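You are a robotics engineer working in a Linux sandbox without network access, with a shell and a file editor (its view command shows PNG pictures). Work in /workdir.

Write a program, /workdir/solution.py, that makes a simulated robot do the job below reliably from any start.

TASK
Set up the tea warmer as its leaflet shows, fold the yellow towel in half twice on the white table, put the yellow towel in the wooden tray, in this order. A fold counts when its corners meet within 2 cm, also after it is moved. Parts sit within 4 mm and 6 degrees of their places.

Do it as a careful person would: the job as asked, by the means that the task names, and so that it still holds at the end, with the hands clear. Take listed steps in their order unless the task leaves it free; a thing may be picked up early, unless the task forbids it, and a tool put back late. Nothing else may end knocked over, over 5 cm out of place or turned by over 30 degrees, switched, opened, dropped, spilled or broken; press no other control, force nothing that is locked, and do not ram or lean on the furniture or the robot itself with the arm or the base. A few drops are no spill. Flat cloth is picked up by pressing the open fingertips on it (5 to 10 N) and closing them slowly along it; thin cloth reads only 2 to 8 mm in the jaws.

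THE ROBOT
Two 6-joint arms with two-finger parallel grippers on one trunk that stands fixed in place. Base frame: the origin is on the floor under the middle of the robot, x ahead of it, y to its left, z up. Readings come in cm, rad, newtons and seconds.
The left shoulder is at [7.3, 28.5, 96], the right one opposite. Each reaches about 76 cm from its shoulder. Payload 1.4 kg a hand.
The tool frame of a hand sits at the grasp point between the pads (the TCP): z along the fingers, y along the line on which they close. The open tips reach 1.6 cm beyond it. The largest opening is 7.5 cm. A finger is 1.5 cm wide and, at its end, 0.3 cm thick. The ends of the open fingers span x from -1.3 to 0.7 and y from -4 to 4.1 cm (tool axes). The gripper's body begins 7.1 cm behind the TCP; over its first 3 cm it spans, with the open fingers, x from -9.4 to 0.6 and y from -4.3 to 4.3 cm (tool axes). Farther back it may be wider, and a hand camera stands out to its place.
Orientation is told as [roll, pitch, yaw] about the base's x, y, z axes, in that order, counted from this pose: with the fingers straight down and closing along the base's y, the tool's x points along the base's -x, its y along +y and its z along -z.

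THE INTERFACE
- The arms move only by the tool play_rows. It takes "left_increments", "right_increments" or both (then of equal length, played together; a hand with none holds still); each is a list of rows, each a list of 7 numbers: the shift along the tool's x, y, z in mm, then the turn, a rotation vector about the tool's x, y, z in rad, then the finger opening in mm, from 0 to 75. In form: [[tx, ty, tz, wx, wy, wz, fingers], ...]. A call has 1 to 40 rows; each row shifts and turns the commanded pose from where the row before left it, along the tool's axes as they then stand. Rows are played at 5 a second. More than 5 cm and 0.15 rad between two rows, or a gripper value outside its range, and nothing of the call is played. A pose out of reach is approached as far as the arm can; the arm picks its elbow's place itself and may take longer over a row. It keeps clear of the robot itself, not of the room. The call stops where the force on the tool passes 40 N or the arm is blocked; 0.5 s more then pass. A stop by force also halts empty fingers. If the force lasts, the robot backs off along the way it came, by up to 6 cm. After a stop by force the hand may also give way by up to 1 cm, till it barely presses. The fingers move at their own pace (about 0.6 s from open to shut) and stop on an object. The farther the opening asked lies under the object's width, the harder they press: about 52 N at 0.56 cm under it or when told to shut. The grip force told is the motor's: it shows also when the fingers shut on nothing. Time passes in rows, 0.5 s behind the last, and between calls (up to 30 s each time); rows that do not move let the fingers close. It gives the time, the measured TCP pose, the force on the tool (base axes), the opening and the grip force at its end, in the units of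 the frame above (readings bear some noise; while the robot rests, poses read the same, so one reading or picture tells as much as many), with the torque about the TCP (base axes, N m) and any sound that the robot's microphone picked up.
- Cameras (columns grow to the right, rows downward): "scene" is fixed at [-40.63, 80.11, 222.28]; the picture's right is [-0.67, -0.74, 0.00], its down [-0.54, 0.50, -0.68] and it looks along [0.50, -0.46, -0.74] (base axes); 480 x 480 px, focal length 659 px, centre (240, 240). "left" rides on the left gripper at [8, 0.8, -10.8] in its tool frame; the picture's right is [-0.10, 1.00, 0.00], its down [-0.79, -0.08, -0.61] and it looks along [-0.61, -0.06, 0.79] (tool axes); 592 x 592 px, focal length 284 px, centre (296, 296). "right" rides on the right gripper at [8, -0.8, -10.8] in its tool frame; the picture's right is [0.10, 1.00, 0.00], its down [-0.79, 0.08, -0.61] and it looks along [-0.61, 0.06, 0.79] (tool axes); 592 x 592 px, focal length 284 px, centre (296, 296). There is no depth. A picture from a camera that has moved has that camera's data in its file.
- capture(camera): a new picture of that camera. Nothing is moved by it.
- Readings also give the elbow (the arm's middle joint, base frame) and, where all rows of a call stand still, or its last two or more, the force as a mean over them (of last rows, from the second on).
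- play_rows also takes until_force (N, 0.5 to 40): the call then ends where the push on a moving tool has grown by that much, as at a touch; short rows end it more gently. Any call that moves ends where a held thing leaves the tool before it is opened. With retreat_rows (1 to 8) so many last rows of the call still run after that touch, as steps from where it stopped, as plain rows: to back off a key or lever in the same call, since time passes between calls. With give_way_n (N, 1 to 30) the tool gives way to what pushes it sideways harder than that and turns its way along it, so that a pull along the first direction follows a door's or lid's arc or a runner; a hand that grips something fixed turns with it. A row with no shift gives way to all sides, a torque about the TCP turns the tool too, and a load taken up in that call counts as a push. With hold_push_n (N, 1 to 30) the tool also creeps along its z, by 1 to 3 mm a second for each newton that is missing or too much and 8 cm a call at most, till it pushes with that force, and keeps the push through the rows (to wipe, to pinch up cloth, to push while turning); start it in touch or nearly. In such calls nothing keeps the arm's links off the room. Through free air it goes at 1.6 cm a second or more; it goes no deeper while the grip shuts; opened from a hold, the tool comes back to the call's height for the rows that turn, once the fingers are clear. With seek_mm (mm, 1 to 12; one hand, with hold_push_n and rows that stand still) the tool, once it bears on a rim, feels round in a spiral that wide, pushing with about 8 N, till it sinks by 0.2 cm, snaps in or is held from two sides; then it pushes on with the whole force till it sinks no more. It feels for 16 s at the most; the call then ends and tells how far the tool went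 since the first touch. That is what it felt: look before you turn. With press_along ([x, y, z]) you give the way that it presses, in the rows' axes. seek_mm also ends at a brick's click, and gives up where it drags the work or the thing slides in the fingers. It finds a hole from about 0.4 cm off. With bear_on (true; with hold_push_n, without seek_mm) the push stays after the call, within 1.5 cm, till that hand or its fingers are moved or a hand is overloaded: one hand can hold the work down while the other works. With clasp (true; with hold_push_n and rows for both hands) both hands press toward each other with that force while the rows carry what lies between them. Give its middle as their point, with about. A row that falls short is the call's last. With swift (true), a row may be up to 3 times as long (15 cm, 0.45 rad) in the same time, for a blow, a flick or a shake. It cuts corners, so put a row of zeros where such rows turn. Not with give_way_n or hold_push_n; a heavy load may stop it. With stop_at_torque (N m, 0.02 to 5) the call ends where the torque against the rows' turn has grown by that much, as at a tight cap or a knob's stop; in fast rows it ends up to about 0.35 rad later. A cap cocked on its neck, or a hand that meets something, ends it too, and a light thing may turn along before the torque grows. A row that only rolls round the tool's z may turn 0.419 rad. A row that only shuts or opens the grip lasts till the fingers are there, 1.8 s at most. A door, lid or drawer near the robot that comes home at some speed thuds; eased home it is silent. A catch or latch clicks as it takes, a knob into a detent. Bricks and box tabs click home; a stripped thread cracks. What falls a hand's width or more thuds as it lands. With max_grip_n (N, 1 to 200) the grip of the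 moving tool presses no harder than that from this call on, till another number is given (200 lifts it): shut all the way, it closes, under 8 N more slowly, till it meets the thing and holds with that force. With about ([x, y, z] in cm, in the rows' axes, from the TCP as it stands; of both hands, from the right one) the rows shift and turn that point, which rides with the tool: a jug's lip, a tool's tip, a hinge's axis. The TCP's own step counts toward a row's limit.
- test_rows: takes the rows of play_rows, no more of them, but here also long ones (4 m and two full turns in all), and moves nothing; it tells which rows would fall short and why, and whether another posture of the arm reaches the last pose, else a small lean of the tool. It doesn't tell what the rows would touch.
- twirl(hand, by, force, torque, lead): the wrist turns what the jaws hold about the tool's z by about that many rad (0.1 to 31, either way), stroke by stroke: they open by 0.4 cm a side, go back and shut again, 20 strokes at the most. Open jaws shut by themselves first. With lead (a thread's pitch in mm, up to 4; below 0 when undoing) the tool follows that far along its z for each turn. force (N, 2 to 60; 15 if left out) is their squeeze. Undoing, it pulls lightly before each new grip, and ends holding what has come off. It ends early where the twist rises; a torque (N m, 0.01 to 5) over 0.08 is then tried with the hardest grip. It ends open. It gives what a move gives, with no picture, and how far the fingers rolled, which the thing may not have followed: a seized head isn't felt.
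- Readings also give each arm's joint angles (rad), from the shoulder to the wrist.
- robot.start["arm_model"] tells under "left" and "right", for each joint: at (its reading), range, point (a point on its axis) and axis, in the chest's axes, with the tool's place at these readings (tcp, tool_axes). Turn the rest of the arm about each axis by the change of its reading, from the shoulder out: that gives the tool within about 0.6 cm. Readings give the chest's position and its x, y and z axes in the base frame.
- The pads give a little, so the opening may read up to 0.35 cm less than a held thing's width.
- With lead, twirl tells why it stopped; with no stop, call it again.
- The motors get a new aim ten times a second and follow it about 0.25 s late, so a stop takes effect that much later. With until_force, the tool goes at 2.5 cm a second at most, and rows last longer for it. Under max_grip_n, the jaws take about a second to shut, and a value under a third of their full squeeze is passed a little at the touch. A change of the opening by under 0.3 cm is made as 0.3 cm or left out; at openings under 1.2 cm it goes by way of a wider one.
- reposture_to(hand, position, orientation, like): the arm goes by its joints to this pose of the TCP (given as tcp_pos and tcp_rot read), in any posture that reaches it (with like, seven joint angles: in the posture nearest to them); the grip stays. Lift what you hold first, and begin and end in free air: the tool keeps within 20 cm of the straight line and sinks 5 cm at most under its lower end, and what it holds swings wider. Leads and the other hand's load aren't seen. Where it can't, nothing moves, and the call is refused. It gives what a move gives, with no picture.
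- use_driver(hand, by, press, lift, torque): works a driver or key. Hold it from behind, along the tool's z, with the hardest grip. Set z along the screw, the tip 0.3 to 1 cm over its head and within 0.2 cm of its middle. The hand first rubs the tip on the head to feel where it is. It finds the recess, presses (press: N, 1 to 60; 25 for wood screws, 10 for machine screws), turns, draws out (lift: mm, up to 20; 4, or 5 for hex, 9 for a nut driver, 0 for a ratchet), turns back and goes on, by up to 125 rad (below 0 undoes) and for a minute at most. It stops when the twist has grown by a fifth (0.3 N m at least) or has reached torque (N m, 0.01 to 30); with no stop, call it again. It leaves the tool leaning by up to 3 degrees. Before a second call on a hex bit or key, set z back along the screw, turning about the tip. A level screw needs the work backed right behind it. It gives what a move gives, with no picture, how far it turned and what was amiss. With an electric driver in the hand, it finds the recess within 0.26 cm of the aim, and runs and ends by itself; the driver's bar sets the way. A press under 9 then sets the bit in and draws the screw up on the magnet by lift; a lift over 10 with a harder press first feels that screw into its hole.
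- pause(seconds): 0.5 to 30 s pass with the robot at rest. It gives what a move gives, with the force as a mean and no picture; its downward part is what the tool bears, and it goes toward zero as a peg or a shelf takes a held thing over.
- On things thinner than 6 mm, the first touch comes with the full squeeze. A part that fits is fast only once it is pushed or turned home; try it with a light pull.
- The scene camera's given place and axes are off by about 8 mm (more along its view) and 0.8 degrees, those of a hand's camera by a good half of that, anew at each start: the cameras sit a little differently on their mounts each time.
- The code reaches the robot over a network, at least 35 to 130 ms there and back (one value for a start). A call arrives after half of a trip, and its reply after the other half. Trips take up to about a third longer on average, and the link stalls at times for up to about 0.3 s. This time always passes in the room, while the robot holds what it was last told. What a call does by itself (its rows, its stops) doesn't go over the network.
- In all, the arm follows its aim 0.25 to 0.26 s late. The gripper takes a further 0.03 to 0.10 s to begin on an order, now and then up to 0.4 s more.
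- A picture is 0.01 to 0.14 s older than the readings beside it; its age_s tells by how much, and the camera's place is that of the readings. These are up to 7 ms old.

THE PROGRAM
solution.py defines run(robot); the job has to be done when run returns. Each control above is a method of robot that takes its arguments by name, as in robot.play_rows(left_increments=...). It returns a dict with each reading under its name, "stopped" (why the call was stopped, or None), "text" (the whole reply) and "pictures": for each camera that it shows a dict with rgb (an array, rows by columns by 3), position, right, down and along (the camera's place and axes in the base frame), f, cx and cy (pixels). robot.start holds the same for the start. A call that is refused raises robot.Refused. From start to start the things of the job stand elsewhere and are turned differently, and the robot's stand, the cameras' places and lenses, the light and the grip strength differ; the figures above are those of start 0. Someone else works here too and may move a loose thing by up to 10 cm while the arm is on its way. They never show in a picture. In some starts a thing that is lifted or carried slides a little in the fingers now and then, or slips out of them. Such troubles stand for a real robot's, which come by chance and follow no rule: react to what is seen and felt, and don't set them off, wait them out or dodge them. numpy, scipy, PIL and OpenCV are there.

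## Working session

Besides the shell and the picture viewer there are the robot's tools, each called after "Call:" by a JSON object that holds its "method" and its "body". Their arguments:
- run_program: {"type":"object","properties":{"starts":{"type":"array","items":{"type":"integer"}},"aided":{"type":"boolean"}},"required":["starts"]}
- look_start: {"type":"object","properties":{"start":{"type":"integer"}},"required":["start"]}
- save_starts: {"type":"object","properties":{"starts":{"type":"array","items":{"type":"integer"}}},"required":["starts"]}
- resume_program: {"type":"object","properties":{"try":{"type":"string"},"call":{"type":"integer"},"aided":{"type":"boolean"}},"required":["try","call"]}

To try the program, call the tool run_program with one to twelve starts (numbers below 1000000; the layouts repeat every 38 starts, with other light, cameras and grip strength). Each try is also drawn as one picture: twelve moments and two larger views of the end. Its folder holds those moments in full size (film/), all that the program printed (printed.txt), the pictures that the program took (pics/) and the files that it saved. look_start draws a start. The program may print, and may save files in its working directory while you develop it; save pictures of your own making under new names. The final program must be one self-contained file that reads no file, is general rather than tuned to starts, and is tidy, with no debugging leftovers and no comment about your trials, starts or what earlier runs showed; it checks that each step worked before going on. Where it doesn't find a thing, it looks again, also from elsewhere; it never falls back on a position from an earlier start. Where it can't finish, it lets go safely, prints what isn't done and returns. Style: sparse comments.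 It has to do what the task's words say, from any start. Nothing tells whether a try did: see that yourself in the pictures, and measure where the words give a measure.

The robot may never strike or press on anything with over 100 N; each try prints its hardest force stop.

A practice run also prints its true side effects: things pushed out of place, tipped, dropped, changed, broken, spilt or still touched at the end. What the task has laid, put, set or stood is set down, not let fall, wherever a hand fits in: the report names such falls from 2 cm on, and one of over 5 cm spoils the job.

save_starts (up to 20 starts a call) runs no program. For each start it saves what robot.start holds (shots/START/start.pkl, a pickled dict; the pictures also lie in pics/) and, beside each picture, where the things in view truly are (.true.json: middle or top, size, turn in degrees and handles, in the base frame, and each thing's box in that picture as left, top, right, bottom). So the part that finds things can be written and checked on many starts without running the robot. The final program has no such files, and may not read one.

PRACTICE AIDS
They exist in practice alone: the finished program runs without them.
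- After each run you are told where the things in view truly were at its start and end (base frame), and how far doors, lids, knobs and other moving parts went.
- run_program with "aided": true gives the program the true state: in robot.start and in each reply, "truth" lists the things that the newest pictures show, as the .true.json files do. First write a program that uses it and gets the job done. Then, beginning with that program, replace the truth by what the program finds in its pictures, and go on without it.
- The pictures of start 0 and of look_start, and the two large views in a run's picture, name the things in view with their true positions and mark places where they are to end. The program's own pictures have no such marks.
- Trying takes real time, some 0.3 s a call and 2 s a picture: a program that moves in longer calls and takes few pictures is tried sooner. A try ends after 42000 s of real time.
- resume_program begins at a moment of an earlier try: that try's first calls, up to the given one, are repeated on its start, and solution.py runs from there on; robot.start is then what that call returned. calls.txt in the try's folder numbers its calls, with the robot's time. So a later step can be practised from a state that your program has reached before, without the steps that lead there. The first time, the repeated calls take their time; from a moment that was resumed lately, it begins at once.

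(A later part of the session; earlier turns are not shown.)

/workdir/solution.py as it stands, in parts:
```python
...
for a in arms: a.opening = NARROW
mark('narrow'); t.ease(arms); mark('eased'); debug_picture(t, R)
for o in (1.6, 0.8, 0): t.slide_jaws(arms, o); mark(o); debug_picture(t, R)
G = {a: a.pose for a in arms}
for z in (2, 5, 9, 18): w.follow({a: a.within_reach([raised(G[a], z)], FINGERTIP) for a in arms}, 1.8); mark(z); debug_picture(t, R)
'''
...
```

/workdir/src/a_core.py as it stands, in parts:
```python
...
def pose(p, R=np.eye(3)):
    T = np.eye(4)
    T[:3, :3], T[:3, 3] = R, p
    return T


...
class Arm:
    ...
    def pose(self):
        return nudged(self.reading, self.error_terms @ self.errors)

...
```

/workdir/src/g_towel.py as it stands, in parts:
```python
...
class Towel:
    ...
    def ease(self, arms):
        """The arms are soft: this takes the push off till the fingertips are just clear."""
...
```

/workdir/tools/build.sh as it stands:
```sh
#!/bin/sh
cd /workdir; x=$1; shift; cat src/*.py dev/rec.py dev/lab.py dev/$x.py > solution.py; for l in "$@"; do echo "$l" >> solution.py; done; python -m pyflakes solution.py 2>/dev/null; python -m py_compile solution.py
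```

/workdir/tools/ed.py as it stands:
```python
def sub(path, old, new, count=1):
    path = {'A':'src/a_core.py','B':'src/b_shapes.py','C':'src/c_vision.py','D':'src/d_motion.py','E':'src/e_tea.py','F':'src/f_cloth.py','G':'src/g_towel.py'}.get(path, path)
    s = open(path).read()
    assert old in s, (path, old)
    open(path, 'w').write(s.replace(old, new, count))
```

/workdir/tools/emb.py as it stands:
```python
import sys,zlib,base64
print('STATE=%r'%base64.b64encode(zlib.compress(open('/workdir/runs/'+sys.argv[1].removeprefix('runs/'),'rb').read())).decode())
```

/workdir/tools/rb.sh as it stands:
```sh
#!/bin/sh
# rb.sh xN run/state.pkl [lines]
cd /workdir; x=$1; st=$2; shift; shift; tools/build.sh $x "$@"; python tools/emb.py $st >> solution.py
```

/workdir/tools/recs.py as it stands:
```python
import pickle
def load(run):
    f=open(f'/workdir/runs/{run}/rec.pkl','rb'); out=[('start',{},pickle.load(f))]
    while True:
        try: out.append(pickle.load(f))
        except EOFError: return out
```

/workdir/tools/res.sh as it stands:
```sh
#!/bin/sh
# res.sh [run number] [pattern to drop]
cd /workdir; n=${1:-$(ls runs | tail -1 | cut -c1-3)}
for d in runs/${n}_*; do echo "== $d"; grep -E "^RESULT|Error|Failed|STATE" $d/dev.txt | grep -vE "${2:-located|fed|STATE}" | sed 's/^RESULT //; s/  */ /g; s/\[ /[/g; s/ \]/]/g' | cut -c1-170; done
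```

View /workdir/view/m.png

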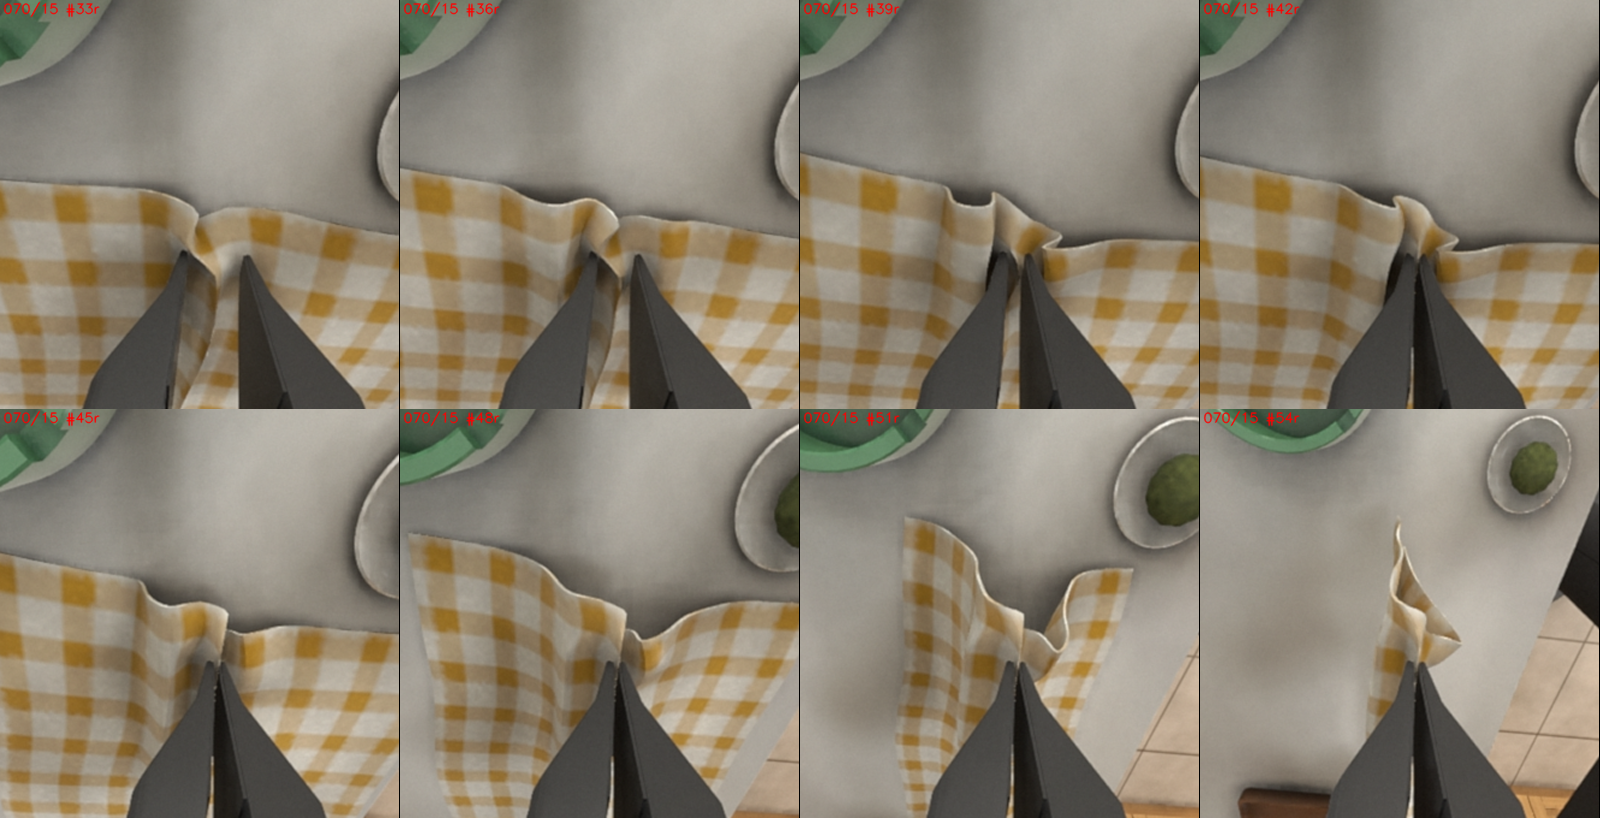

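```bash
cd /workdir; python - <<'E'
import sys; sys.path.insert(0,'tools')
from ed import sub
sub('G','def ease(self, arms):','def ease(self, arms, height=0.2):')
sub('G','arm.pose[2, 3] + 0.2 for','arm.pose[2, 3] + height for')
E
sed -i 's/t.ease(arms); mark/t.ease(arms, 0.65); mark/; s/for z in (2, 5, 9, 18)/for z in (9, 18)/' dev/v3.txt; tools/rb.sh x15 runs/069_start15/state.pkl "$(cat dev/v3.txt)"
```

```text
(no output)
```

Call:
{"method": "resume_program", "body": {"try": "069_start15", "call": 75, "aided": true}}

```text
start 15: the program ran to its end; ended at 149 s after 25 calls; force stops 0; side effects: honey towel is still touched; picture: runs/071_start15/film.png
truly, at the start (base frame, cm): green tea warmer middle [49.0, -19.5, 76.5], turned -45.0 degrees; tealight middle [35.9, -26.2, 74.8], turned -98.0 degrees; cross grate middle [33.7, -31.7, 74.6], turned -54.0 degrees; green teapot middle [48.0, -44.7, 78.4], turned 178.0 degrees; ginger piece middle [55.6, -35.0, 74.8], turned -117.0 degrees; steel infuser middle [48.7, -31.8, 77.0], turned -93.0 degrees; blooming tea ball middle [31.9, -14.3, 76.0], turned -79.0 degrees; green teapot lid middle [31.0, -49.7, 75.9], turned -86.0 degrees; yellow towel middle [46.5, 7.9, 74.1], its own corners [[30.4, 26.2, 74.2], [31.6, -10.0, 74.3], [61.7, -9.9, 74.1], [60.5, 26.4, 74.1]], 100% lying open; white table top [51.5, -3.0, 74.0], turned -90.0 degrees; towel tray top [45.9, 38.3, 74.5], turned -2.0 degrees; lower tree half middle [40.5, -71.1, 78.7], turned -90.0 degrees; gingerbread roof middle [26.5, -75.5, 75.2], turned 0.0 degrees; gingerbread fence middle [35.5, -75.5, 76.9], turned -90.0 degrees; little dish middle [31.9, -14.3, 74.6], turned -79.0 degrees; wooden tray middle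 [45.9, 38.3, 75.2], turned -2.0 degrees
truly, at the end (base frame, cm): green tea warmer middle [49.0, -19.5, 76.5], turned -45.0 degrees; tealight middle [35.9, -26.2, 74.8], turned -98.0 degrees; cross grate middle [33.7, -31.7, 74.6], turned -54.0 degrees; green teapot middle [48.0, -44.7, 78.4], turned 178.0 degrees; ginger piece middle [55.6, -35.0, 74.8], turned -117.0 degrees; steel infuser middle [48.7, -31.8, 77.0], turned -93.0 degrees; blooming tea ball middle [31.9, -14.3, 76.0], turned -79.0 degrees; green teapot lid middle [31.0, -49.7, 75.9], turned -86.0 degrees; yellow towel middle [39.4, 7.7, 85.8], its own corners [[39.4, 26.6, 78.7], [38.4, -9.1, 79.9], [39.3, -10.9, 79.7], [39.9, 25.2, 78.9]], 13% lying open; white table top [51.5, -3.0, 74.0], turned -90.0 degrees; little dish middle [31.9, -14.3, 74.6], turned -79.0 degrees; wooden tray middle [45.9, 38.3, 75.2], turned -2.0 degrees; teapot leaflet middle [68.0, -30.7, 85.4], turned -90.0 degrees
```

```bash
cd /workdir; tools/res.sh 071; python tools/pm.py 6 300 130,60,462,400 071:0-200r
```

```text
== runs/071_start15
narrow L 13.6 13.7 R 15.1 12.2 z [0.2 0.3 0.1 0.1] tips [-0.01 0.77] roll [1.7 -1.2] [2.24, 2.43] dx [38.81 41.48]
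eased L 13.2 14.2 R 15.0 12.6 z [0.2 0.3 0.1 0.1] tips [0.79 1.78] roll [1. 0.2] [2.22, 2.42] dx [38.44 40.96]
1.6 L 13.3 14.3 R 14.9 12.4 z [0.2 0.3 0.1 0.1] tips [0.84 1.85] roll [1.1 0.4] [1.62, 1.63] dx [38.49 40.88]
0.8 L 13.3 14.3 R 14.5 11.8 z [0.2 0.3 0.1 0.1] tips [0.88 1.94] roll [1.1 0.2] [0.84, 0.85] dx [38.49 40.98]
0 L 12.9 13.6 R 14.4 11.6 z [0.2 0.2 0.1 0.1] tips [0.88 1.94] roll [1. 0.2] [0.19, 0.18] dx [38.5 40.98]
9 L 8.0 8.4 R 8.6 6.3 z [0.2 0.3 0.1 0.1] tips [9.72 10.84] roll [0.8 0.3] [0.19, 0.18] dx [38.43 41.]
18 L -1.0 1.4 R 2.3 -1.2 z [4.7 5.8 5.7 4.9] tips [18.93 19.96] roll [0.7 -3.6] [0.19, 0.18] dx [38.38 40.86]
```

View /workdir/view/m.png

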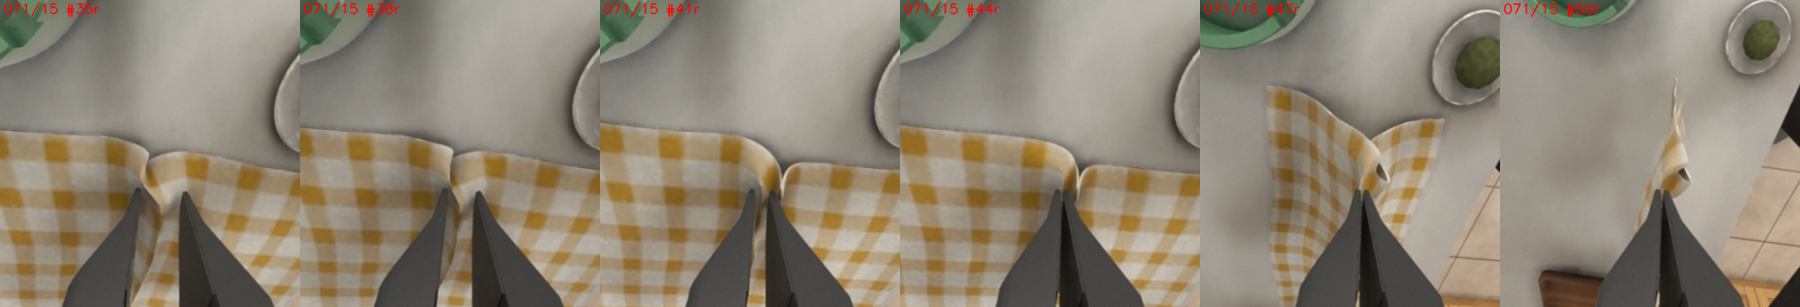

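```bash
cd /workdir; grep -E "capture" runs/069_start21/dev.txt | awk '{print $1}' | tr '\n' ' ' | cut -c 150-330; python tools/pm.py 4 400 0,0,592,420 069_start0:39,42,50,53,55,67,147,155 069_start21:113,117,124,126,131,134 069_start14:35,38
```

```text
7 #108 #110 #111 #113 #114 #117 #118 #120 #122 #124 #126 #130 #133 #134 #136 #137 #139 #141 #144 #146 #148 #149 #151 #160 #163 #171 #174 #182 #185 #194 #197 #205 #208 #216 #219 #222
```

View /workdir/view/m.png

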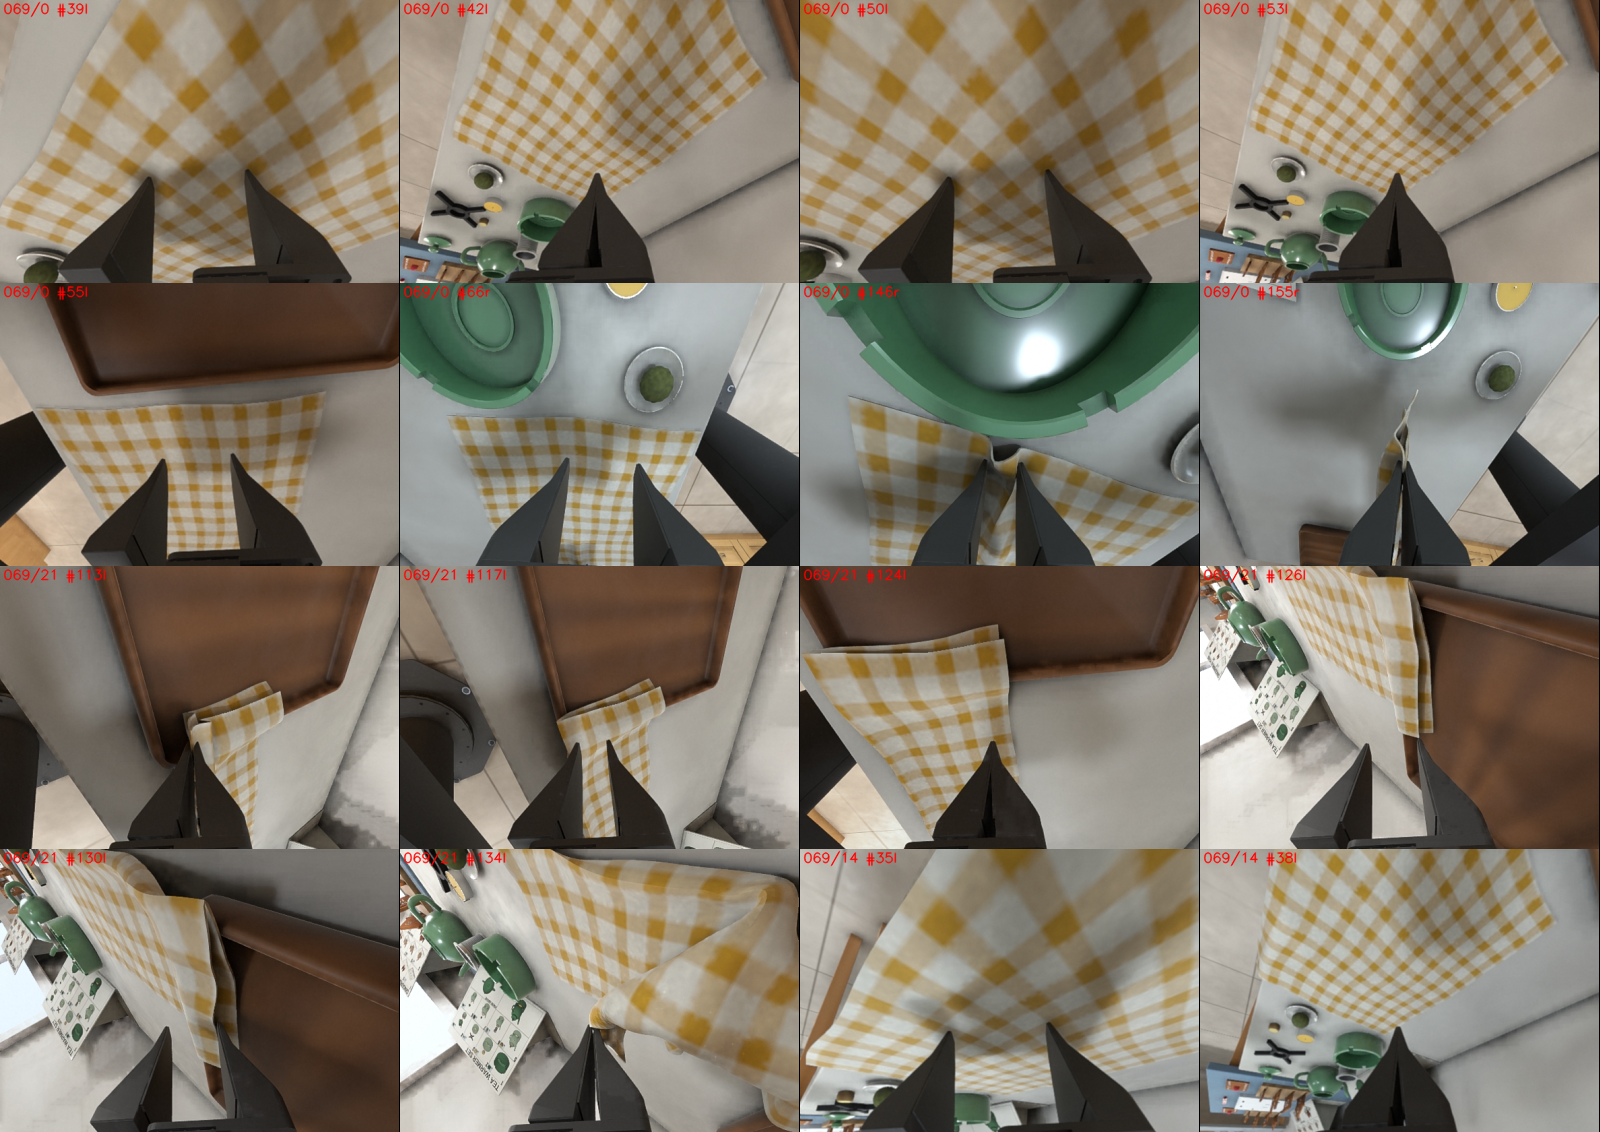

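```bash
cd /workdir; sed -n '/TOWEL survey/,/#80 /p' runs/069_start0/dev.txt | grep -vE "^  #[0-9]+ t" | sed 's/  */ /g' | cut -c1-150 | head -60; python - <<'E'
import pickle
f=open('runs/069_start0/rec.pkl','rb'); pickle.load(f); n=0
while 1:
    try: name,k,r=pickle.load(f)
    except EOFError: break
    n+=1
    if name=='capture' and n in (42,53,55,66,68):
        for t in r['truth']:
            if 'yellow' in t['name']: print(n,t['centre'],t['own_corners'])
E
python tools/pm.py 3 560 full 069_start0:p55,p66,66
```

```text
42 [47.5, -2.9, 74.1] [[32.2, 16.0, 74.2], [32.1, -20.3, 74.3], [62.1, -20.9, 74.1], [62.2, 14.9, 74.1]]
53 [46.7, -2.7, 74.1] [[31.4, 16.1, 74.2], [31.4, -20.1, 74.3], [61.4, -20.5, 74.1], [61.4, 15.0, 74.1]]
55 [46.7, -2.7, 74.1] [[31.4, 16.1, 74.2], [31.4, -20.1, 74.3], [61.4, -20.5, 74.1], [61.4, 15.0, 74.1]]
66 [47.0, -2.6, 74.1] [[32.6, 16.6, 74.2], [31.2, -19.7, 74.3], [61.3, -20.9, 74.1], [61.6, 15.0, 74.1]]
68 [47.0, -2.6, 74.1] [[32.6, 16.6, 74.2], [31.2, -19.7, 74.3], [61.3, -20.9, 74.1], [61.6, 15.0, 74.1]]
```

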